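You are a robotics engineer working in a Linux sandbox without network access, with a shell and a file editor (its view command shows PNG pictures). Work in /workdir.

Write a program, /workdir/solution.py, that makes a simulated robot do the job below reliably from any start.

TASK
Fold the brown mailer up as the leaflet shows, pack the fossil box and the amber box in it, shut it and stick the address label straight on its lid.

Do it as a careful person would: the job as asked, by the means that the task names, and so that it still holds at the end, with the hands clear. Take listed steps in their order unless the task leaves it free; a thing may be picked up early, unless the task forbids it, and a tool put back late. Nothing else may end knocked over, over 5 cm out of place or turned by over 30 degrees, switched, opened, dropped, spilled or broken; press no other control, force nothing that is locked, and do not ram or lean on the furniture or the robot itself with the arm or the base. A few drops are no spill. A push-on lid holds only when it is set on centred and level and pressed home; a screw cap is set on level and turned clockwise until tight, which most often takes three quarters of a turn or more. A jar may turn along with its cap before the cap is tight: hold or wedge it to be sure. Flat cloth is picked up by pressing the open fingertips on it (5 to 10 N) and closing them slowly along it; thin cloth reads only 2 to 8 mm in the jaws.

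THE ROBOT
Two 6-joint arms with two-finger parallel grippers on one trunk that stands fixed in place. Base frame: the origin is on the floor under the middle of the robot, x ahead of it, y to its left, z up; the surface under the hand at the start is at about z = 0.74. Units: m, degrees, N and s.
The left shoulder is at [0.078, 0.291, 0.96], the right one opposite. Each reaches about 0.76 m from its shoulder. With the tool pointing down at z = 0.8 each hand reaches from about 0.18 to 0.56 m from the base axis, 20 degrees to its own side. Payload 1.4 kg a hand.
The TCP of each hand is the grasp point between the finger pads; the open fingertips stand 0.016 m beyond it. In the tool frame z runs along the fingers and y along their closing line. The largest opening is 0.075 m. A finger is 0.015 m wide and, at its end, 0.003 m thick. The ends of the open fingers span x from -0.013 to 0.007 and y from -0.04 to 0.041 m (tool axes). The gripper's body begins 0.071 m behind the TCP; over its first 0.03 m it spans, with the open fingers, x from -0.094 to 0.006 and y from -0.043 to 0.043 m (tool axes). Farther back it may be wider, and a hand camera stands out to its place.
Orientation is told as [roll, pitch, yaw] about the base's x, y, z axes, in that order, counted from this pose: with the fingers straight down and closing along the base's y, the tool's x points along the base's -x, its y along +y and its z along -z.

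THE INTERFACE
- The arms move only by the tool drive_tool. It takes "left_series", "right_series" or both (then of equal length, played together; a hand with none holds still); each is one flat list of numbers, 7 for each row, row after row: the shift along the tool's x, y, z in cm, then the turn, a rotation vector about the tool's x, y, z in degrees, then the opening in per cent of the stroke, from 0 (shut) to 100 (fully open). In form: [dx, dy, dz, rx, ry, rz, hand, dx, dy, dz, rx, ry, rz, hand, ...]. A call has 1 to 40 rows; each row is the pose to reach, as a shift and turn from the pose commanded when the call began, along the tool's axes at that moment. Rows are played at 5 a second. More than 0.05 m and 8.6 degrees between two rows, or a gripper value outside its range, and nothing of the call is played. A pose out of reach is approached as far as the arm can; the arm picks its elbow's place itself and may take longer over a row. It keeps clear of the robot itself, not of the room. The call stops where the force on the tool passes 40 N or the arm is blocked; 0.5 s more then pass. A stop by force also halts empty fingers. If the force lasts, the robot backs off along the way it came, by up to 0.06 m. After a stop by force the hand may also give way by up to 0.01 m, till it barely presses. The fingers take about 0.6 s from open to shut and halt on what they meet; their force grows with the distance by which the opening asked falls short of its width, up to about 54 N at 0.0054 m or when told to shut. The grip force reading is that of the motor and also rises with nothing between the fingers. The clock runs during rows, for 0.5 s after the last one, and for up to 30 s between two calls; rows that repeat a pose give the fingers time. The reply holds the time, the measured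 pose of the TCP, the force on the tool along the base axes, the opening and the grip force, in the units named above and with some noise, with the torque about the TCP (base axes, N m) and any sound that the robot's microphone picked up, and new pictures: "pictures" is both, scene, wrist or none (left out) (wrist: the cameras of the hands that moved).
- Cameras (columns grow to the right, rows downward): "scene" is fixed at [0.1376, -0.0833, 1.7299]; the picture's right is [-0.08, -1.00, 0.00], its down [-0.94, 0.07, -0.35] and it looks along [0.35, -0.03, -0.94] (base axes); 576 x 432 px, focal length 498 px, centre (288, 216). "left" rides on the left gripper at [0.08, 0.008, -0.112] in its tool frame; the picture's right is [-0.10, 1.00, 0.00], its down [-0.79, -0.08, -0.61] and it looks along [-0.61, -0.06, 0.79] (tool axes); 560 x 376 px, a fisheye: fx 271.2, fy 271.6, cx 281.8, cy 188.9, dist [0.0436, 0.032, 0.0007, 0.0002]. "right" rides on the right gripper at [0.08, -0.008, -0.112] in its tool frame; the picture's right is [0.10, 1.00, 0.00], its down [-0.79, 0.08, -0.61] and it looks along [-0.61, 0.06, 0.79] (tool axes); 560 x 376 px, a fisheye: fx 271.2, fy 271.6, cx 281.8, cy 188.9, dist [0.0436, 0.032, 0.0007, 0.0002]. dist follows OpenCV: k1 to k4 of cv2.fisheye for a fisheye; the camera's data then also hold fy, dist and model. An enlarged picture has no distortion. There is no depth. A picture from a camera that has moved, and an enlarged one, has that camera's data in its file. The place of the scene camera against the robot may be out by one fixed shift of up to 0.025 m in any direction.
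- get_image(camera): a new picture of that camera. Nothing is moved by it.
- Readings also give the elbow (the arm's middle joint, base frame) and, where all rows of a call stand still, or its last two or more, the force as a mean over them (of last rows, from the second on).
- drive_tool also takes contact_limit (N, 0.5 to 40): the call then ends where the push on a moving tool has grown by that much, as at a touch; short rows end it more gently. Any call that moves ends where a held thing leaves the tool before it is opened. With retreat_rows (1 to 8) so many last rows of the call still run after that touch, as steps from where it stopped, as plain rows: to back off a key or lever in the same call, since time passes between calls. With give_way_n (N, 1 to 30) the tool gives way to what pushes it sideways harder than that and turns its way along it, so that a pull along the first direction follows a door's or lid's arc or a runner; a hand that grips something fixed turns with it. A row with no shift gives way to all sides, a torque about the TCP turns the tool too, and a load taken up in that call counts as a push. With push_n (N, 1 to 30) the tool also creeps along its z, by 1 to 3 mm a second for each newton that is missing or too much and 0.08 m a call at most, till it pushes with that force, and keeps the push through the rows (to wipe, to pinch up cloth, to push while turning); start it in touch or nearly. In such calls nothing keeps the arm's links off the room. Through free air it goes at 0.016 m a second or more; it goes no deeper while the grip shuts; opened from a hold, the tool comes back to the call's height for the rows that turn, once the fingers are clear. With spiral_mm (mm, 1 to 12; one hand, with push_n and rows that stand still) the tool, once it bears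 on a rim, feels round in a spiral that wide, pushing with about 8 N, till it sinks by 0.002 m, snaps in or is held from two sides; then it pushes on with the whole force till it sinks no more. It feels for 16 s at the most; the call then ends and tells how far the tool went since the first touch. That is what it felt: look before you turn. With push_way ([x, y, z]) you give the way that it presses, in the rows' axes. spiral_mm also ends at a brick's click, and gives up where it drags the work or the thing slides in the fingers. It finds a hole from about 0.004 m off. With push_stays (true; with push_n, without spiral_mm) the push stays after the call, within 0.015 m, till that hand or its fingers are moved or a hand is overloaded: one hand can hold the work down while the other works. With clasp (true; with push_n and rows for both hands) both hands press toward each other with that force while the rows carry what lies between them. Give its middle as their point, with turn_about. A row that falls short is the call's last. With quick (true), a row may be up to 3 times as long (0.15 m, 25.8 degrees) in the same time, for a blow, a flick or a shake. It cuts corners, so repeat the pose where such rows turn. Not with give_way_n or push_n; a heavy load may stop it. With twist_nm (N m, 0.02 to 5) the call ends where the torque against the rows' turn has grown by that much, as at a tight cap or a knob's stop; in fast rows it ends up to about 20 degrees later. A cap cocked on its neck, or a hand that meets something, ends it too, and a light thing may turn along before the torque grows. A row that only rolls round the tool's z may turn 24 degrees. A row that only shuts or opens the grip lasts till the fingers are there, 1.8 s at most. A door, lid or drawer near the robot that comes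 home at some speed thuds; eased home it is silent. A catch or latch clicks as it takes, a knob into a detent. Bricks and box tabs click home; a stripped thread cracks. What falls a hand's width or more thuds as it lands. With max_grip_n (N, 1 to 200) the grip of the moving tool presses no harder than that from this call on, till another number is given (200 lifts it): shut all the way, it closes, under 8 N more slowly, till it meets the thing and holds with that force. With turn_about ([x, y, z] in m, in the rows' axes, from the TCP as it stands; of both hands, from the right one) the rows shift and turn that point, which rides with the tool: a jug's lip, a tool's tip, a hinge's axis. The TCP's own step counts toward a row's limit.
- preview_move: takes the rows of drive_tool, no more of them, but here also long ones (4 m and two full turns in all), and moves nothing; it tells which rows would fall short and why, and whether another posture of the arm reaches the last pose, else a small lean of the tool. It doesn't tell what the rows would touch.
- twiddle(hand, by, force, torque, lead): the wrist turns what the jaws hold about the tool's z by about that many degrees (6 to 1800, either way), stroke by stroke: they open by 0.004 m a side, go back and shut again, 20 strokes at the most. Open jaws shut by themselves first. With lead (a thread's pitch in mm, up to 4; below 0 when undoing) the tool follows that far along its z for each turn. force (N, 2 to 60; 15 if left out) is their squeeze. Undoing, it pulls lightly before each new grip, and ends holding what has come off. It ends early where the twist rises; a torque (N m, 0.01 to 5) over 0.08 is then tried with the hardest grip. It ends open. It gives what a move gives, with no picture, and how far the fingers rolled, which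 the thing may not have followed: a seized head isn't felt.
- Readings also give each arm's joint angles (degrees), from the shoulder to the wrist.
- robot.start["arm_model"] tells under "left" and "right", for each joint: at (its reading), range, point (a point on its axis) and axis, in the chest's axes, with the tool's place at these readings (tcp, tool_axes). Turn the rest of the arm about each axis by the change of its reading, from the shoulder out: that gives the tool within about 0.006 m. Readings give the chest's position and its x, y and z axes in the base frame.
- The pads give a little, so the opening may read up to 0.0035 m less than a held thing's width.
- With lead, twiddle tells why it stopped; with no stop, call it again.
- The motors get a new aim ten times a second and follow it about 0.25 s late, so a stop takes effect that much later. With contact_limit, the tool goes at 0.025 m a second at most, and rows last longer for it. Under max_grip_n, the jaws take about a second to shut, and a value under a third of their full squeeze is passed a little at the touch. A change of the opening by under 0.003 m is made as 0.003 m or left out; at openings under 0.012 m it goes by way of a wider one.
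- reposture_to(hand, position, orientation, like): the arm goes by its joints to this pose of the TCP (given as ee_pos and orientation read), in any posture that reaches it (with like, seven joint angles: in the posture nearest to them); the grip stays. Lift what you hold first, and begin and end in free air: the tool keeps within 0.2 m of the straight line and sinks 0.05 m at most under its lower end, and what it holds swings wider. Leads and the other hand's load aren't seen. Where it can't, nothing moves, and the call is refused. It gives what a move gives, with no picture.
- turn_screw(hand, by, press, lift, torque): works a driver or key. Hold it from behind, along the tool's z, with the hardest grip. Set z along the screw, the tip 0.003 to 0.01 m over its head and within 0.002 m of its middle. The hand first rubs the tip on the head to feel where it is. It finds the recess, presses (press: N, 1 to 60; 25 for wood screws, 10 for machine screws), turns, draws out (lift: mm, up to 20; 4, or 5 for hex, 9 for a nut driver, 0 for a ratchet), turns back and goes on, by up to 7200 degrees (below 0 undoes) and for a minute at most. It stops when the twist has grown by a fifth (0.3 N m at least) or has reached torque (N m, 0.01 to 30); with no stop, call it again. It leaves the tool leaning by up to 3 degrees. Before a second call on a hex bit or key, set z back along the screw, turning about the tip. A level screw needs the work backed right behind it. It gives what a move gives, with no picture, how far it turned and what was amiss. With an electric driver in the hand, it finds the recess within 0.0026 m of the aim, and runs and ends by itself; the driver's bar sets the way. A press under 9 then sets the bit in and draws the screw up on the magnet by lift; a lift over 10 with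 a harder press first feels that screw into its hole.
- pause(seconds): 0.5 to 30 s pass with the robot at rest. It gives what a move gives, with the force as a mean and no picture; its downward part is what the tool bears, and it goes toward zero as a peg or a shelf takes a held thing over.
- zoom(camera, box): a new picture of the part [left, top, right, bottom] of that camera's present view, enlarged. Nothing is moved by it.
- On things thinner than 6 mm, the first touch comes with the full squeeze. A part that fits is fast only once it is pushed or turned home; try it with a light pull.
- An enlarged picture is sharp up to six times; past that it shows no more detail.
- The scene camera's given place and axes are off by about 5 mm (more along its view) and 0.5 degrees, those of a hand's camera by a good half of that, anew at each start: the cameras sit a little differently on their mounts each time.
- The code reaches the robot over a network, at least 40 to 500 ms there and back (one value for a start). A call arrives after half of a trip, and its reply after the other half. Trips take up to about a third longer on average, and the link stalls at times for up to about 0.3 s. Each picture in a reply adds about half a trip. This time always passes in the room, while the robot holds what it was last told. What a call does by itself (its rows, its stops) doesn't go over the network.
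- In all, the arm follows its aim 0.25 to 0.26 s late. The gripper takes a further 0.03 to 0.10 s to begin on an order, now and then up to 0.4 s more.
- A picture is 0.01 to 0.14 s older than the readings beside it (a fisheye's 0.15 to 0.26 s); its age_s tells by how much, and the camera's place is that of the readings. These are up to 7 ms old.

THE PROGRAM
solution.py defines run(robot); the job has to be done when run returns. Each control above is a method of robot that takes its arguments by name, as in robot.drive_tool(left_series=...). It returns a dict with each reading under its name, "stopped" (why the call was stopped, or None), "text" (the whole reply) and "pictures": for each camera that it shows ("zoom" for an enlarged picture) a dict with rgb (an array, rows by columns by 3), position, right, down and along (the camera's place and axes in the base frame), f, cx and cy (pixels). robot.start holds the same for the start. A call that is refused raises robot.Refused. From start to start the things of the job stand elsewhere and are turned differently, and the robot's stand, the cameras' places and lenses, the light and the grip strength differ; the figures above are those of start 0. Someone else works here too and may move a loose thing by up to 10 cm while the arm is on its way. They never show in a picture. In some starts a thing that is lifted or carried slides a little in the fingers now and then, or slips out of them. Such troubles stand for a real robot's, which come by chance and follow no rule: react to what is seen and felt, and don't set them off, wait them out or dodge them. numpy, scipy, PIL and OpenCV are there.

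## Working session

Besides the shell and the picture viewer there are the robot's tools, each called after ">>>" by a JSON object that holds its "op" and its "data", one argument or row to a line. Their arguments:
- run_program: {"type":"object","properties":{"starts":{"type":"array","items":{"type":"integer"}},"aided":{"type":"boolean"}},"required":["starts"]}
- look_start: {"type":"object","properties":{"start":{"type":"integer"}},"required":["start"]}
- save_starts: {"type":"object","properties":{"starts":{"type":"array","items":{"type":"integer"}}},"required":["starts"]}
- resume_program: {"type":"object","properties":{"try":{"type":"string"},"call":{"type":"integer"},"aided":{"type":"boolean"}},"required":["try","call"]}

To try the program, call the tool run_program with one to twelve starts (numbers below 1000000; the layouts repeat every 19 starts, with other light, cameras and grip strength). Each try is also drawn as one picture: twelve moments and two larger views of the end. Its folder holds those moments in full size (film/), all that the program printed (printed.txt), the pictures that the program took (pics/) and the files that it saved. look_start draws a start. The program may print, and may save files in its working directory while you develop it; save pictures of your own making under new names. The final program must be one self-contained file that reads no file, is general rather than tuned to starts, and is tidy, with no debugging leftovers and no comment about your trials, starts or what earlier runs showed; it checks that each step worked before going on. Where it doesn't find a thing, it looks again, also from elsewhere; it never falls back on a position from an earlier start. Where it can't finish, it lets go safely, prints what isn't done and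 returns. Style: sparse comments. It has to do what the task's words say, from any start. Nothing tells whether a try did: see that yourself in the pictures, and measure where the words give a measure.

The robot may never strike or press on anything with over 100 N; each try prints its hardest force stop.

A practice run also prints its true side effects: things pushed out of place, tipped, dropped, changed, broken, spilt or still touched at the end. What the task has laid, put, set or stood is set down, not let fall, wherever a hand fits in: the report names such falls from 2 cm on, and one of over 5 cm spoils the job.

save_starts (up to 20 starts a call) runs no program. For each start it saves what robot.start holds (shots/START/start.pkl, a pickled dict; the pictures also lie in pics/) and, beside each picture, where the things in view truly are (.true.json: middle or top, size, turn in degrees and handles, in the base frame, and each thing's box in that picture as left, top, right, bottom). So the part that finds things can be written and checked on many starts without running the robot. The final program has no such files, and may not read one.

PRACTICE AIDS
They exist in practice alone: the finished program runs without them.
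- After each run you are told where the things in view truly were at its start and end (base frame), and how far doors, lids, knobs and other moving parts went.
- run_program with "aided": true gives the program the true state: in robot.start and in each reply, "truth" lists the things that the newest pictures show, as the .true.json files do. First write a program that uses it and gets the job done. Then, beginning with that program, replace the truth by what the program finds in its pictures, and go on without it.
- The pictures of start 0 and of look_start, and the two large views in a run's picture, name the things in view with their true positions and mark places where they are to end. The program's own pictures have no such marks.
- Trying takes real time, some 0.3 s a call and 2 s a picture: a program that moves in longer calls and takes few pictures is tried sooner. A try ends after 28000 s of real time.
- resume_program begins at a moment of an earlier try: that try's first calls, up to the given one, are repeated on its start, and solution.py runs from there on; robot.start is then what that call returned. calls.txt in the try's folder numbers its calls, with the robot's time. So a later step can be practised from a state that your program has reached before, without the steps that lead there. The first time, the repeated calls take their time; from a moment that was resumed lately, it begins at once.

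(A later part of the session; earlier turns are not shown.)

>>> {"op": "run_program", "data": {
  "starts": [0,1,3,4,6,9,12,16],
  "aided": true
}}

```text
start 0: the program ran to its end; ended at 679 s after 243 calls; force stops 1, the hardest at 40 N; side effects: swap box front is still touched; picture: runs/080_start0/film.png
truly, at the start (base frame, m): brown mailer middle [0.432, -0.033, 0.741], turned -110.0 degrees; fossil box middle [0.532, 0.252, 0.753], turned -103.0 degrees; brown mailer inside top [0.436, -0.034, 0.743], turned -110.0 degrees; amber box middle [0.438, 0.273, 0.753], turned -103.0 degrees; address label middle [0.471, -0.367, 0.815], turned -55.0 degrees; brown mailer right front ear middle [0.319, -0.105, 0.741], turned to -0.0 degrees (shut 90.0, open 0.0); brown mailer right wall top middle [0.383, -0.172, 0.741], turned to 0.0 degrees (shut 90.0, open 0.0); brown mailer right outer wall middle [0.394, -0.141, 0.741], turned to -0.0 degrees (shut 90.0, open 0.0); brown mailer right inner wall middle [0.372, -0.203, 0.741], turned to 0.0 degrees (shut 90.0, open 0.0); brown mailer front wall middle [0.354, -0.005, 0.741], turned to 0.0 degrees (shut 90.0, open 0.0); brown mailer right back ear middle [0.474, -0.16, 0.741], turned to 0.0 degrees (shut 90.0, open 0.0); brown mailer left front ear middle [0.39, 0.095, 0.741], turned to -0.0 degrees (shut 90.0, open 0.0); brown mailer back wall middle [0.511, -0.061, 0.741], turned to -0.0 degrees (shut 90.0, open 0.0); brown mailer right lid wing middle [0.557, -0.179, 0.741], turned to 0.0 degrees (shut 90.0, open 0.0); brown mailer left wall top middle [0.482, 0.107, 0.741], turned to 0.0 degrees (shut 90.0, open 0.0); brown mailer left outer wall middle [0.471, 0.076, 0.741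], turned to -0.0 degrees (shut 90.0, open 0.0)
truly, at the end (base frame, m): brown mailer middle [0.439, -0.049, 0.742], turned -95.0 degrees; fossil box middle [0.532, 0.252, 0.753], turned -103.0 degrees; brown mailer inside top [0.443, -0.049, 0.744], turned -95.0 degrees; amber box middle [0.438, 0.273, 0.753], turned -103.0 degrees; address label middle [0.471, -0.367, 0.815], turned -55.0 degrees; brown mailer right front ear middle [0.374, -0.15, 0.77], turned to 0.0 degrees (shut 90.0, open 0.0); brown mailer front wall middle [0.383, -0.044, 0.771], turned to 87.3 degrees (shut 90.0, open 0.0); brown mailer right outer wall middle [0.429, -0.164, 0.742], turned to 0.2 degrees (shut 90.0, open 0.0); brown mailer right wall top middle [0.426, -0.197, 0.743], turned to 0.1 degrees (shut 90.0, open 0.0); brown mailer right inner wall middle [0.423, -0.229, 0.743], turned to 0.2 degrees (shut 90.0, open 0.0); brown mailer right back ear middle [0.5, -0.158, 0.768], turned to -24.9 degrees (shut 90.0, open 0.0); brown mailer back wall middle [0.5, -0.054, 0.772], turned to 75.6 degrees (shut 90.0, open 0.0); brown mailer left front ear middle [0.414, 0.037, 0.771], turned to 87.3 degrees (shut 90.0, open 0.0); brown mailer right lid wing middle [0.511, -0.151, 0.852], turned to -0.0 degrees (shut 90.0, open 0.0); brown mailer left outer wall middle [0.447, 0.047, 0.77], turned to 68.8 degrees (shut 90.0, open 0.0); brown mailer lid middle [0.519, -0.056, 0.851], turned to 0.2 degrees (shut 90.0, open 0.0)
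truly, parts that move: brown mailer right front ear turns from 90 (shut) to 0 (open) degrees: -0 at the start, -0 to -0 on the way, 0 at the end; brown mailer right wall top turns from 90 (shut) to 0 (open) degrees: 0 at the start, -0.3 to 0.3 on the way, 0.1 at the end; brown mailer right outer wall turns from 90 (shut) to 0 (open) degrees: -0 at the start, -0 to 2.4 on the way, 0.2 at the end; brown mailer right inner wall turns from 90 (shut) to 0 (open) degrees: 0 at the start, -0.1 to 0.3 on the way, 0.2 at the end; brown mailer front wall turns from 90 (shut) to 0 (open) degrees: 0 at the start, 0 to 94.9 on the way, 87.3 at the end; brown mailer right back ear turns from 90 (shut) to 0 (open) degrees: 0 at the start, -32 to 0 on the way, -24.9 at the end; brown mailer left front ear turns from 90 (shut) to 0 (open) degrees: -0 at the start, -4.4 to 147.4 on the way, 87.3 at the end; brown mailer back wall turns from 90 (shut) to 0 (open) degrees: -0 at the start, -0 to 155.9 on the way, 75.6 at the end
rolling the left side wall: stopped in row 7 (left hand): the force on the tool passed its limit at 40 N (the readings are from after the stop); the commanded pose is now the measured one

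start 1: the program ran to its end; ended at 287 s after 135 calls; force stops 0; side effects: none; picture: runs/080_start1/film.png
truly, at the start (base frame, m): brown mailer middle [0.402, 0.004, 0.741], turned -125.0 degrees; fossil box middle [0.434, 0.348, 0.753], turned 109.0 degrees; brown mailer inside top [0.405, 0.002, 0.743], turned -125.0 degrees; amber box middle [0.525, 0.379, 0.753], turned 109.0 degrees; address label middle [0.468, -0.306, 0.815], turned -56.0 degrees; label feeder middle [0.506, -0.281, 0.777], turned -56.0 degrees; brown mailer right inner wall middle [0.298, -0.143, 0.741], turned to 0.0 degrees (shut 90.0, open 0.0); brown mailer right wall top middle [0.317, -0.117, 0.741], turned to 0.0 degrees (shut 90.0, open 0.0); swap tray middle [0.48, 0.363, 0.746], turned 109.0 degrees; brown mailer right back ear middle [0.408, -0.13, 0.741], turned to 0.0 degrees (shut 90.0, open 0.0); brown mailer right lid wing middle [0.482, -0.17, 0.741], turned to 0.0 degrees (shut 90.0, open 0.0); brown mailer right outer wall middle [0.336, -0.09, 0.741], turned to -0.0 degrees (shut 90.0, open 0.0); yellow t-shirt middle [0.656, -0.475, 0.785], its own corners (two of the hem, then the upper outer ends) [[0.654, -0.538, 0.747], [0.651, -0.486, 0.746], [0.752, -0.419, 0.746], [0.573, -0.524, 0.746]], the middle of its top edge [0.68, -0.422, 0.761], 16% lying open; washing trug middle [0.66, -0.477, 0.775], turned -90.0 degrees; brown mailer right front ear middle [0.274, -0.035, 0.741], turned to -0.0 degrees (shut 90.0, open 0.0)
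truly, at the end (base frame, m): brown mailer middle [0.396, 0.022, 0.742], turned -61.0 degrees; fossil box middle [0.434, 0.348, 0.753], turned 109.0 degrees; brown mailer inside top [0.4, 0.024, 0.743], turned -61.0 degrees; amber box middle [0.525, 0.379, 0.753], turned 109.0 degrees; address label middle [0.468, -0.306, 0.815], turned -56.0 degrees; brown mailer front wall middle [0.324, -0.019, 0.745], turned to 6.4 degrees (shut 90.0, open 0.0); brown mailer left lid wing middle [0.485, 0.18, 0.791], turned to 9.9 degrees (shut 90.0, open 0.0); brown mailer right front ear middle [0.376, -0.111, 0.745], turned to 0.0 degrees (shut 90.0, open 0.0); brown mailer lid middle [0.532, 0.097, 0.787], turned to 0.1 degrees (shut 90.0, open 0.0); brown mailer tuck flap middle [0.595, 0.132, 0.819], turned to -0.0 degrees (shut 90.0, open 0.0); brown mailer right outer wall middle [0.452, -0.079, 0.742], turned to 0.9 degrees (shut 90.0, open 0.0); brown mailer left back ear middle [0.414, 0.153, 0.753], turned to -0.1 degrees (shut 90.0, open 0.0); brown mailer left front ear middle [0.273, 0.075, 0.745], turned to 0.0 degrees (shut 90.0, open 0.0); brown mailer back wall middle [0.467, 0.061, 0.754], turned to 24.1 degrees (shut 90.0, open 0.0); brown mailer right wall top middle [0.468, -0.108, 0.742], turned to 0.2 degrees (shut 90.0, open 0.0); brown mailer left outer wall middle [0.34, 0.123, 0.742], turned to 0.9 degrees (shut 90.0, open 0.0)
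truly, parts that move: brown mailer right inner wall turns from 90 (shut) to 0 (open) degrees: 0 at the start, 0 to 0 on the way, -0 at the end; brown mailer right wall top turns from 90 (shut) to 0 (open) degrees: 0 at the start, 0 to 0.2 on the way, 0.2 at the end; brown mailer right back ear turns from 90 (shut) to 0 (open) degrees: 0 at the start, 0 to 0.1 on the way, 0.1 at the end; brown mailer right lid wing turns from 90 (shut) to 0 (open) degrees: 0 at the start, 0 to 0 on the way, 0 at the end; brown mailer right outer wall turns from 90 (shut) to 0 (open) degrees: -0 at the start, -0 to 0.9 on the way, 0.9 at the end; brown mailer right front ear turns from 90 (shut) to 0 (open) degrees: -0 at the start, -0 to -0 on the way, 0 at the end; brown mailer left front ear turns from 90 (shut) to 0 (open) degrees: -0 at the start, -0 to -0 on the way, 0 at the end; brown mailer left wall top turns from 90 (shut) to 0 (open) degrees: 0 at the start, 0 to 0.1 on the way, 0.1 at the end

start 3: the program ran to its end; ended at 250 s after 117 calls; force stops 0; side effects: none; picture: runs/080_start3/film.png
truly, at the start (base frame, m): brown mailer middle [0.395, -0.011, 0.741], turned -62.0 degrees; fossil box middle [0.474, 0.287, 0.753], turned 103.0 degrees; brown mailer inside top [0.399, -0.009, 0.743], turned -62.0 degrees; amber box middle [0.568, 0.308, 0.753], turned 103.0 degrees; address label middle [0.524, -0.32, 0.815], turned -125.0 degrees; brown mailer right front ear middle [0.372, -0.143, 0.741], turned to -0.0 degrees (shut 90.0, open 0.0); brown mailer front wall middle [0.322, -0.05, 0.741], turned to 0.0 degrees (shut 90.0, open 0.0); brown mailer right outer wall middle [0.449, -0.113, 0.741], turned to -0.0 degrees (shut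 90.0, open 0.0); brown mailer right wall top middle [0.464, -0.142, 0.741], turned to 0.0 degrees (shut 90.0, open 0.0); brown mailer left front ear middle [0.273, 0.044, 0.741], turned to -0.0 degrees (shut 90.0, open 0.0); brown mailer right inner wall middle [0.48, -0.171, 0.741], turned to 0.0 degrees (shut 90.0, open 0.0); brown mailer left outer wall middle [0.341, 0.091, 0.741], turned to -0.0 degrees (shut 90.0, open 0.0); brown mailer right back ear middle [0.517, -0.067, 0.741], turned to 0.0 degrees (shut 90.0, open 0.0); brown mailer back wall middle [0.469, 0.028, 0.741], turned to -0.0 degrees (shut 90.0, open 0.0); brown mailer left wall top middle [0.326, 0.12, 0.741], turned to 0.0 degrees (shut 90.0, open 0.0); brown mailer left back ear middle [0.418, 0.121, 0.741], turned to 0.0 degrees (shut 90.0, open 0.0)
truly, at the end (base frame, m): brown mailer middle [0.397, -0.01, 0.741], turned -62.0 degrees; fossil box middle [0.474, 0.287, 0.753], turned 103.0 degrees; brown mailer inside top [0.401, -0.008, 0.743], turned -62.0 degrees; amber box middle [0.568, 0.308, 0.753], turned 103.0 degrees; address label middle [0.524, -0.32, 0.815], turned -125.0 degrees; brown mailer front wall middle [0.324, -0.049, 0.745], turned to 6.7 degrees (shut 90.0, open 0.0); brown mailer left lid wing middle [0.49, 0.148, 0.787], turned to 13.0 degrees (shut 90.0, open 0.0); brown mailer right front ear middle [0.375, -0.142, 0.745], turned to 0.0 degrees (shut 90.0, open 0.0); brown mailer lid middle [0.536, 0.065, 0.783], turned to -2.0 degrees (shut 90.0, open 0.0); brown mailer right outer wall middle [0.451, -0.111, 0.742], turned to 0.4 degrees (shut 90.0, open 0.0); brown mailer tuck flap middle [0.601, 0.099, 0.81], turned to -0.3 degrees (shut 90.0, open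 0.0); brown mailer left back ear middle [0.418, 0.122, 0.752], turned to -1.4 degrees (shut 90.0, open 0.0); brown mailer left front ear middle [0.275, 0.046, 0.745], turned to 0.0 degrees (shut 90.0, open 0.0); brown mailer back wall middle [0.469, 0.029, 0.753], turned to 22.7 degrees (shut 90.0, open 0.0); brown mailer right wall top middle [0.467, -0.14, 0.742], turned to -0.0 degrees (shut 90.0, open 0.0); brown mailer left outer wall middle [0.343, 0.092, 0.742], turned to 0.3 degrees (shut 90.0, open 0.0)
truly, parts that move: brown mailer right front ear turns from 90 (shut) to 0 (open) degrees: -0 at the start, -0 to -0 on the way, 0 at the end; brown mailer front wall turns from 90 (shut) to 0 (open) degrees: 0 at the start, 0 to 6.7 on the way, 6.7 at the end; brown mailer right outer wall turns from 90 (shut) to 0 (open) degrees: -0 at the start, -0 to 0.9 on the way, 0.4 at the end; brown mailer right wall top turns from 90 (shut) to 0 (open) degrees: 0 at the start, 0 to 0 on the way, -0 at the end; brown mailer left front ear turns from 90 (shut) to 0 (open) degrees: -0 at the start, -0 to -0 on the way, 0 at the end; brown mailer right inner wall turns from 90 (shut) to 0 (open) degrees: 0 at the start, 0 to 0 on the way, -0 at the end; brown mailer left outer wall turns from 90 (shut) to 0 (open) degrees: -0 at the start, -0 to 0.9 on the way, 0.3 at the end; brown mailer right back ear turns from 90 (shut) to 0 (open) degrees: 0 at the start, -1.2 to 0.1 on the way, -1.2 at the end

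start 4: the program ran to its end; ended at 434 s after 157 calls; force stops 0; side effects: none; picture: runs/080_start4/film.png
truly, at the start (base frame, m): brown mailer middle [0.25, 0.08, 0.741], turned -114.0 degrees; fossil box middle [0.328, 0.365, 0.753], turned 96.0 degrees; brown mailer inside top [0.254, 0.078, 0.743], turned -114.0 degrees; amber box middle [0.423, 0.376, 0.753], turned 96.0 degrees; address label middle [0.345, -0.302, 0.815], turned -98.0 degrees; brown mailer right back ear middle [0.281, -0.051, 0.741], turned to 0.0 degrees (shut 90.0, open 0.0); brown mailer right outer wall middle [0.203, -0.026, 0.741], turned to -0.0 degrees (shut 90.0, open 0.0); brown mailer back wall middle [0.326, 0.045, 0.741], turned to -0.0 degrees (shut 90.0, open 0.0); brown mailer left inner wall middle [0.324, 0.244, 0.741], turned to 0.0 degrees (shut 90.0, open 0.0); brown mailer right wall top middle [0.189, -0.056, 0.741], turned to 0.0 degrees (shut 90.0, open 0.0); brown mailer right lid wing middle [0.362, -0.076, 0.741], turned to 0.0 degrees (shut 90.0, open 0.0); swap tray middle [0.375, 0.37, 0.746], turned 96.0 degrees; brown mailer left wall top middle [0.311, 0.215, 0.741], turned to 0.0 degrees (shut 90.0, open 0.0); brown mailer right inner wall middle [0.176, -0.085, 0.741], turned to 0.0 degrees (shut 90.0, open 0.0); brown mailer lid middle [0.401, 0.012, 0.741], turned to -0.0 degrees (shut 90.0, open 0.0); brown mailer left front ear middle [0.219, 0.21, 0.741], turned to -0.0 degrees (shut 90.0, open 0.0)
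truly, at the end (base frame, m): brown mailer middle [0.456, 0.073, 0.741], turned -98.0 degrees; fossil box middle [0.328, 0.365, 0.753], turned 96.0 degrees; brown mailer inside top [0.46, 0.073, 0.743], turned -98.0 degrees; amber box middle [0.423, 0.376, 0.753], turned 96.0 degrees; address label middle [0.345, -0.302, 0.815], turned -98.0 degrees; swap tray middle [0.375, 0.37, 0.746], turned 96.0 degrees; label feeder middle [0.39, -0.308, 0.777], turned -98.0 degrees; yellow t-shirt middle [0.556, -0.475, 0.785], its own corners (two of the hem, then the upper outer ends) [[0.554, -0.538, 0.747], [0.551, -0.486, 0.746], [0.652, -0.419, 0.746], [0.473, -0.524, 0.746]], the middle of its top edge [0.58, -0.422, 0.761], 16% lying open; washing trug middle [0.56, -0.477, 0.775], turned -90.0 degrees
truly, parts that move: brown mailer right back ear turns from 90 (shut) to 0 (open) degrees: 0 at the start, -20.2 to 0.2 on the way, -8.5 at the end; brown mailer right outer wall turns from 90 (shut) to 0 (open) degrees: -0 at the start, -0 to 2.4 on the way, 0 at the end; brown mailer back wall turns from 90 (shut) to 0 (open) degrees: -0 at the start, -0 to 145 on the way, 74.3 at the end; brown mailer left inner wall turns from 90 (shut) to 0 (open) degrees: 0 at the start, 0 to 0.3 on the way, 0.3 at the end; brown mailer right wall top turns from 90 (shut) to 0 (open) degrees: 0 at the start, 0 to 0.2 on the way, 0.2 at the end; brown mailer right lid wing turns from 90 (shut) to 0 (open) degrees: 0 at the start, -0.1 to 7.4 on the way, 1.4 at the end; brown mailer left wall top turns from 90 (shut) to 0 (open) degrees: 0 at the start, -0.3 to 0.6 on the way, 0.6 at the end; brown mailer right inner wall turns from 90 (shut) to 0 (open) degrees: 0 at the start,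 0 to 0.1 on the way, 0.1 at the end
raising the front wall: stopped in row 11 (right hand): the arm was blocked (hand on something outside); the commanded pose is now the measured one
raising the front wall: stopped in row 11 (right hand): the arm was blocked (hand on something outside); the commanded pose is now the measured one
raising the front wall: stopped in row 11 (right hand): the arm was blocked (hand on something outside); the commanded pose is now the measured one

start 6: the program ran to its end; ended at 309 s after 147 calls; force stops 0; side effects: none; picture: runs/080_start6/film.png
truly, at the start (base frame, m): brown mailer middle [0.313, 0.094, 0.741], turned -62.0 degrees; fossil box middle [0.307, 0.371, 0.753], turned 81.0 degrees; brown mailer inside top [0.316, 0.096, 0.743], turned -62.0 degrees; amber box middle [0.402, 0.355, 0.753], turned 81.0 degrees; address label middle [0.344, -0.268, 0.815], turned -69.0 degrees; brown mailer right front ear middle [0.291, -0.038, 0.741], turned to -0.0 degrees (shut 90.0, open 0.0); brown mailer left back ear middle [0.335, 0.226, 0.741], turned to 0.0 degrees (shut 90.0, open 0.0); brown mailer front wall middle [0.239, 0.055, 0.741], turned to 0.0 degrees (shut 90.0, open 0.0); brown mailer left lid wing middle [0.413, 0.257, 0.741], turned to 0.0 degrees (shut 90.0, open 0.0); brown mailer right outer wall middle [0.367, -0.008, 0.741], turned to -0.0 degrees (shut 90.0, open 0.0); swap tray middle [0.354, 0.363, 0.746], turned 81.0 degrees; brown mailer left wall top middle [0.242, 0.225, 0.741], turned to 0.0 degrees (shut 90.0, open 0.0); brown mailer left outer wall middle [0.258, 0.196, 0.741], turned to -0.0 degrees (shut 90.0, open 0.0); brown mailer left inner wall middle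 [0.227, 0.253, 0.741], turned to 0.0 degrees (shut 90.0, open 0.0); brown mailer right wall top middle [0.383, -0.037, 0.741], turned to 0.0 degrees (shut 90.0, open 0.0); brown mailer right inner wall middle [0.398, -0.065, 0.741], turned to 0.0 degrees (shut 90.0, open 0.0)
truly, at the end (base frame, m): brown mailer middle [0.331, 0.1, 0.742], turned -128.0 degrees; fossil box middle [0.307, 0.371, 0.753], turned 81.0 degrees; brown mailer inside top [0.334, 0.097, 0.743], turned -128.0 degrees; amber box middle [0.402, 0.356, 0.753], turned 81.0 degrees; address label middle [0.344, -0.268, 0.815], turned -69.0 degrees; brown mailer right lid wing middle [0.396, -0.071, 0.788], turned to 14.9 degrees (shut 90.0, open 0.0); brown mailer front wall middle [0.265, 0.151, 0.745], turned to 7.0 degrees (shut 90.0, open 0.0); brown mailer left front ear middle [0.331, 0.234, 0.745], turned to 0.1 degrees (shut 90.0, open 0.0); brown mailer lid middle [0.456, 0.003, 0.782], turned to -2.0 degrees (shut 90.0, open 0.0); brown mailer tuck flap middle [0.514, -0.041, 0.809], turned to -1.0 degrees (shut 90.0, open 0.0); brown mailer left outer wall middle [0.401, 0.191, 0.742], turned to 0.5 degrees (shut 90.0, open 0.0); brown mailer right back ear middle [0.329, -0.033, 0.752], turned to -0.9 degrees (shut 90.0, open 0.0); brown mailer right front ear middle [0.201, 0.066, 0.745], turned to 0.0 degrees (shut 90.0, open 0.0); brown mailer left wall top middle [0.421, 0.217, 0.742], turned to -0.6 degrees (shut 90.0, open 0.0); brown mailer back wall middle [0.395, 0.05, 0.753], turned to 22.4 degrees (shut 90.0, open 0.0); brown mailer right outer wall middle [0.26, 0.008, 0.742], turned to 0.4 degrees (shut 90.0, open 0.0)
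truly, parts that move: brown mailer right front ear turns from 90 (shut) to 0 (open) degrees: -0 at the start, -0 to -0 on the way, 0 at the end; brown mailer left back ear turns from 90 (shut) to 0 (open) degrees: 0 at the start, -1.3 to 0.3 on the way, -1.3 at the end; brown mailer front wall turns from 90 (shut) to 0 (open) degrees: 0 at the start, 0 to 28.7 on the way, 7 at the end; brown mailer left lid wing turns from 90 (shut) to 0 (open) degrees: 0 at the start, 0 to 0.1 on the way, 0.1 at the end; brown mailer right outer wall turns from 90 (shut) to 0 (open) degrees: -0 at the start, -0 to 2.4 on the way, 0.4 at the end; brown mailer left wall top turns from 90 (shut) to 0 (open) degrees: 0 at the start, -0.7 to 0.2 on the way, -0.6 at the end; brown mailer left outer wall turns from 90 (shut) to 0 (open) degrees: -0 at the start, -0 to 2.4 on the way, 0.5 at the end; brown mailer left inner wall turns from 90 (shut) to 0 (open) degrees: 0 at the start, -0.5 to 0 on the way, -0.5 at the end

start 9: the program ran to its end; ended at 641 s after 251 calls; force stops 0; side effects: none; picture: runs/080_start9/film.png
truly, at the start (base frame, m): brown mailer middle [0.462, 0.128, 0.741], turned -85.0 degrees; fossil box middle [0.604, 0.326, 0.753], turned -169.0 degrees; brown mailer inside top [0.466, 0.129, 0.743], turned -85.0 degrees; amber box middle [0.586, 0.42, 0.753], turned -169.0 degrees; address label middle [0.502, -0.253, 0.815], turned -50.0 degrees; brown mailer right front ear middle [0.388, 0.016, 0.741], turned to -0.0 degrees (shut 90.0, open 0.0); brown mailer front wall middle [0.379, 0.122, 0.741], turned to 0.0 degrees (shut 90.0, open 0.0); brown mailer right wall top middle [0.474, -0.019, 0.741], turned to 0.0 degrees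 (shut 90.0, open 0.0); brown mailer right inner wall middle [0.476, -0.052, 0.741], turned to 0.0 degrees (shut 90.0, open 0.0); brown mailer right outer wall middle [0.471, 0.013, 0.741], turned to -0.0 degrees (shut 90.0, open 0.0); brown mailer left front ear middle [0.371, 0.228, 0.741], turned to -0.0 degrees (shut 90.0, open 0.0); brown mailer right back ear middle [0.552, 0.029, 0.741], turned to 0.0 degrees (shut 90.0, open 0.0); label feeder middle [0.537, -0.224, 0.777], turned -50.0 degrees; brown mailer left inner wall middle [0.447, 0.308, 0.741], turned to 0.0 degrees (shut 90.0, open 0.0); brown mailer back wall middle [0.545, 0.135, 0.741], turned to -0.0 degrees (shut 90.0, open 0.0); brown mailer left outer wall middle [0.452, 0.244, 0.741], turned to -0.0 degrees (shut 90.0, open 0.0)
truly, at the end (base frame, m): brown mailer middle [0.451, 0.119, 0.741], turned -105.0 degrees; fossil box middle [0.605, 0.326, 0.753], turned -169.0 degrees; brown mailer inside top [0.455, 0.118, 0.743], turned -105.0 degrees; amber box middle [0.586, 0.42, 0.753], turned -169.0 degrees; address label middle [0.502, -0.253, 0.815], turned -50.0 degrees; brown mailer left front ear middle [0.4, 0.243, 0.745], turned to 0.2 degrees (shut 90.0, open 0.0); brown mailer left inner wall middle [0.498, 0.293, 0.742], turned to 0.1 degrees (shut 90.0, open 0.0)
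truly, parts that move: brown mailer right front ear turns from 90 (shut) to 0 (open) degrees: -0 at the start, -0.5 to -0 on the way, -0.5 at the end; brown mailer front wall turns from 90 (shut) to 0 (open) degrees: 0 at the start, 0 to 6.4 on the way, 6.4 at the end; brown mailer right wall top turns from 90 (shut) to 0 (open) degrees: 0 at the start, 0 to 0.5 on the way, 0.4 at the end; brown mailer right inner wall turns from 90 (shut) to 0 (open) degrees: 0 at the start, 0 to 0 on the way, -0 at the end; brown mailer right outer wall turns from 90 (shut) to 0 (open) degrees: -0 at the start, -0 to 0.8 on the way, 0 at the end; brown mailer left front ear turns from 90 (shut) to 0 (open) degrees: -0 at the start, -0 to 0.2 on the way, 0.2 at the end; brown mailer right back ear turns from 90 (shut) to 0 (open) degrees: 0 at the start, -20.9 to 0 on the way, -8.8 at the end; brown mailer left inner wall turns from 90 (shut) to 0 (open) degrees: 0 at the start, 0 to 0.1 on the way, 0.1 at the end
raising the front wall: stopped in row 11 (right hand): the arm was blocked (hand on something outside); the commanded pose is now the measured one
raising the front wall: stopped in row 11 (right hand): the arm was blocked (hand on something outside); the commanded pose is now the measured one
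raising the front wall: stopped in row 11 (right hand): the arm was blocked (hand on something outside); the commanded pose is now the measured one

start 12: the program ran to its end; ended at 1168 s after 414 calls; force stops 0; side effects: swap box front is still touched; picture: runs/080_start12/film.png
truly, at the start (base frame, m): brown mailer middle [0.475, -0.048, 0.741], turned -95.0 degrees; fossil box middle [0.562, 0.297, 0.753], turned -102.0 degrees; brown mailer inside top [0.479, -0.049, 0.743], turned -95.0 degrees; amber box middle [0.468, 0.318, 0.753], turned -102.0 degrees; address label middle [0.549, -0.262, 0.815], turned -97.0 degrees; brown mailer right front ear middle [0.384, -0.147, 0.741], turned to -0.0 degrees (shut 90.0, open 0.0); brown mailer front wall middle [0.392, -0.041, 0.741], turned to 0.0 degrees (shut 90.0, open 0.0); brown mailer right outer wall middle [0.465, -0.163, 0.741], turned to -0.0 degrees (shut 90.0, open 0.0); brown mailer right wall top middle [0.463, -0.196, 0.741], turned to 0.0 degrees (shut 90.0, open 0.0); brown mailer left front ear middle [0.402, 0.064, 0.741], turned to -0.0 degrees (shut 90.0, open 0.0); brown mailer right inner wall middle [0.46, -0.228, 0.741], turned to 0.0 degrees (shut 90.0, open 0.0); brown mailer left outer wall middle [0.484, 0.067, 0.741], turned to -0.0 degrees (shut 90.0, open 0.0); brown mailer right back ear middle [0.548, -0.161, 0.741], turned to 0.0 degrees (shut 90.0, open 0.0); brown mailer back wall middle [0.558, -0.055, 0.741], turned to -0.0 degrees (shut 90.0, open 0.0); brown mailer left wall top middle [0.487, 0.1, 0.741], turned to 0.0 degrees (shut 90.0, open 0.0); brown mailer left inner wall middle [0.49, 0.132, 0.741], turned to 0.0 degrees (shut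 90.0, open 0.0)
truly, at the end (base frame, m): brown mailer middle [0.473, 0.074, 0.742], turned -95.0 degrees; fossil box middle [0.472, 0.045, 0.752], turned 175.0 degrees; brown mailer inside top [0.477, 0.074, 0.743], turned -95.0 degrees; amber box middle [0.478, 0.104, 0.752], turned 174.0 degrees; address label middle [0.549, -0.262, 0.815], turned -97.0 degrees; brown mailer front wall middle [0.42, 0.079, 0.771], turned to 90.4 degrees (shut 90.0, open 0.0); brown mailer left inner wall middle [0.48, 0.153, 0.773], turned to 98.3 degrees (shut 90.0, open 0.0); brown mailer left wall top middle [0.481, 0.157, 0.801], turned to 80.9 degrees (shut 90.0, open 0.0); brown mailer left outer wall middle [0.481, 0.16, 0.771], turned to 89.6 degrees (shut 90.0, open 0.0); brown mailer back wall middle [0.527, 0.07, 0.771], turned to 89.6 degrees (shut 90.0, open 0.0); brown mailer left lid wing middle [0.532, 0.165, 0.853], turned to 11.8 degrees (shut 90.0, open 0.0); brown mailer lid middle [0.528, 0.07, 0.853], turned to -0.3 degrees (shut 90.0, open 0.0); brown mailer right front ear middle [0.436, -0.005, 0.769], turned to 89.5 degrees (shut 90.0, open 0.0); brown mailer right inner wall middle [0.466, -0.004, 0.773], turned to 98.4 degrees (shut 90.0, open 0.0); brown mailer right wall top middle [0.466, -0.008, 0.801], turned to 80.8 degrees (shut 90.0, open 0.0); brown mailer right outer wall middle [0.466, -0.011, 0.771], turned to 89.6 degrees (shut 90.0, open 0.0)
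truly, parts that move: brown mailer right front ear turns from 90 (shut) to 0 (open) degrees: -0 at the start, -5 to 141 on the way, 89.5 at the end; brown mailer front wall turns from 90 (shut) to 0 (open) degrees: 0 at the start, 0 to 95.6 on the way, 90.4 at the end; brown mailer right outer wall turns from 90 (shut) to 0 (open) degrees: -0 at the start, -0 to 90.5 on the way, 89.6 at the end; brown mailer right wall top turns from 90 (shut) to 0 (open) degrees: 0 at the start, 0 to 98.9 on the way, 80.8 at the end; brown mailer left front ear turns from 90 (shut) to 0 (open) degrees: -0 at the start, -0 to 148.6 on the way, 89.5 at the end; brown mailer right inner wall turns from 90 (shut) to 0 (open) degrees: 0 at the start, -4.8 to 110.1 on the way, 98.4 at the end; brown mailer left outer wall turns from 90 (shut) to 0 (open) degrees: -0 at the start, -0 to 90.5 on the way, 89.6 at the end; brown mailer right back ear turns from 90 (shut) to 0 (open) degrees: 0 at the start, -22.9 to 155.3 on the way, 89.5 at the end

start 16: the program ran to its end; ended at 884 s after 283 calls; force stops 0; side effects: swap box front is still touched; picture: runs/080_start16/film.png
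truly, at the start (base frame, m): brown mailer middle [0.285, -0.122, 0.741], turned -100.0 degrees; fossil box middle [0.41, 0.236, 0.753], turned 73.0 degrees; brown mailer inside top [0.289, -0.122, 0.743], turned -100.0 degrees; amber box middle [0.502, 0.208, 0.753], turned 73.0 degrees; address label middle [0.399, -0.413, 0.815], turned -62.0 degrees; brown mailer right back ear middle [0.347, -0.241, 0.741], turned to 0.0 degrees (shut 90.0, open 0.0); brown mailer right outer wall middle [0.265, -0.236, 0.741], turned to -0.0 degrees (shut 90.0, open 0.0); brown mailer right wall top middle [0.259, -0.268, 0.741], turned to 0.0 degrees (shut 90.0, open 0.0); brown mailer right inner wall middle [0.254, -0.3, 0.741], turned to 0.0 degrees (shut 90.0, open 0.0); brown mailer back wall middle [0.367, -0.136, 0.741], turned to -0.0 degrees (shut 90.0, open 0.0); brown mailer right lid wing middle [0.432, -0.245, 0.741], turned to 0.0 degrees (shut 90.0, open 0.0); brown mailer left inner wall middle [0.316, 0.056, 0.741], turned to 0.0 degrees (shut 90.0, open 0.0); brown mailer left wall top middle [0.311, 0.024, 0.741], turned to 0.0 degrees (shut 90.0, open 0.0); brown mailer right front ear middle [0.186, -0.212, 0.741], turned to -0.0 degrees (shut 90.0, open 0.0); brown mailer left front ear middle [0.223, -0.003, 0.741], turned to -0.0 degrees (shut 90.0, open 0.0); brown mailer left outer wall middle [0.305, -0.008, 0.741], turned to -0.0 degrees (shut 90.0, open 0.0)
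truly, at the end (base frame, m): brown mailer middle [0.43, 0.024, 0.741], turned -91.0 degrees; fossil box middle [0.41, 0.238, 0.753], turned 74.0 degrees; brown mailer inside top [0.434, 0.024, 0.743], turned -91.0 degrees; amber box middle [0.503, 0.211, 0.753], turned 74.0 degrees; address label middle [0.399, -0.413, 0.815], turned -62.0 degrees; brown mailer front wall middle [0.376, 0.024, 0.771], turned to 91.3 degrees (shut 90.0, open 0.0); brown mailer left inner wall middle [0.431, 0.103, 0.773], turned to 98.0 degrees (shut 90.0, open 0.0); brown mailer left outer wall middle [0.431, 0.11, 0.771], turned to 89.6 degrees (shut 90.0, open 0.0); brown mailer left wall top middle [0.431, 0.107, 0.801], turned to 81.2 degrees (shut 90.0, open 0.0); brown mailer back wall middle [0.499, 0.023, 0.767], turned to 60.0 degrees (shut 90.0, open 0.0); brown mailer left back ear middle [0.502, 0.129, 0.764], turned to -8.9 degrees (shut 90.0, open 0.0); brown mailer right front ear middle [0.375, -0.082, 0.77], turned to 0.2 degrees (shut 90.0, open 0.0); swap tray middle [0.457, 0.225, 0.746], turned 74.0 degrees; brown mailer left lid wing middle [0.536, 0.118, 0.841], turned to 16.3 degrees (shut 90.0, open 0.0); brown mailer right outer wall middle [0.429, -0.092, 0.742], turned to 0.2 degrees (shut 90.0, open 0.0); brown mailer lid middle [0.54, 0.023, 0.838], turned to -0.7 degrees (shut 90.0, open 0.0)
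truly, parts that move: brown mailer right back ear turns from 90 (shut) to 0 (open) degrees: 0 at the start, -22.5 to 0.1 on the way, -7.1 at the end; brown mailer right outer wall turns from 90 (shut) to 0 (open) degrees: -0 at the start, -0 to 2.4 on the way, 0.2 at the end; brown mailer right wall top turns from 90 (shut) to 0 (open) degrees: 0 at the start, -0.2 to 0.9 on the way, 0.8 at the end; brown mailer right inner wall turns from 90 (shut) to 0 (open) degrees: 0 at the start, 0 to 0.9 on the way, 0.9 at the end; brown mailer back wall turns from 90 (shut) to 0 (open) degrees: -0 at the start, -0 to 145.9 on the way, 60 at the end; brown mailer right lid wing turns from 90 (shut) to 0 (open) degrees: 0 at the start, 0 to 0 on the way, -0 at the end; brown mailer left inner wall turns from 90 (shut) to 0 (open) degrees: 0 at the start, -1.9 to 111.6 on the way, 98 at the end; brown mailer left wall top turns from 90 (shut) to 0 (open) degrees: 0 at the start, 0 to 99.6 on the way, 81.2 at the end
raising the front wall: stopped in row 11 (left hand): the arm was blocked (hand on something outside); the commanded pose is now the measured one
holding the front wall: the mailer is not where it was
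```

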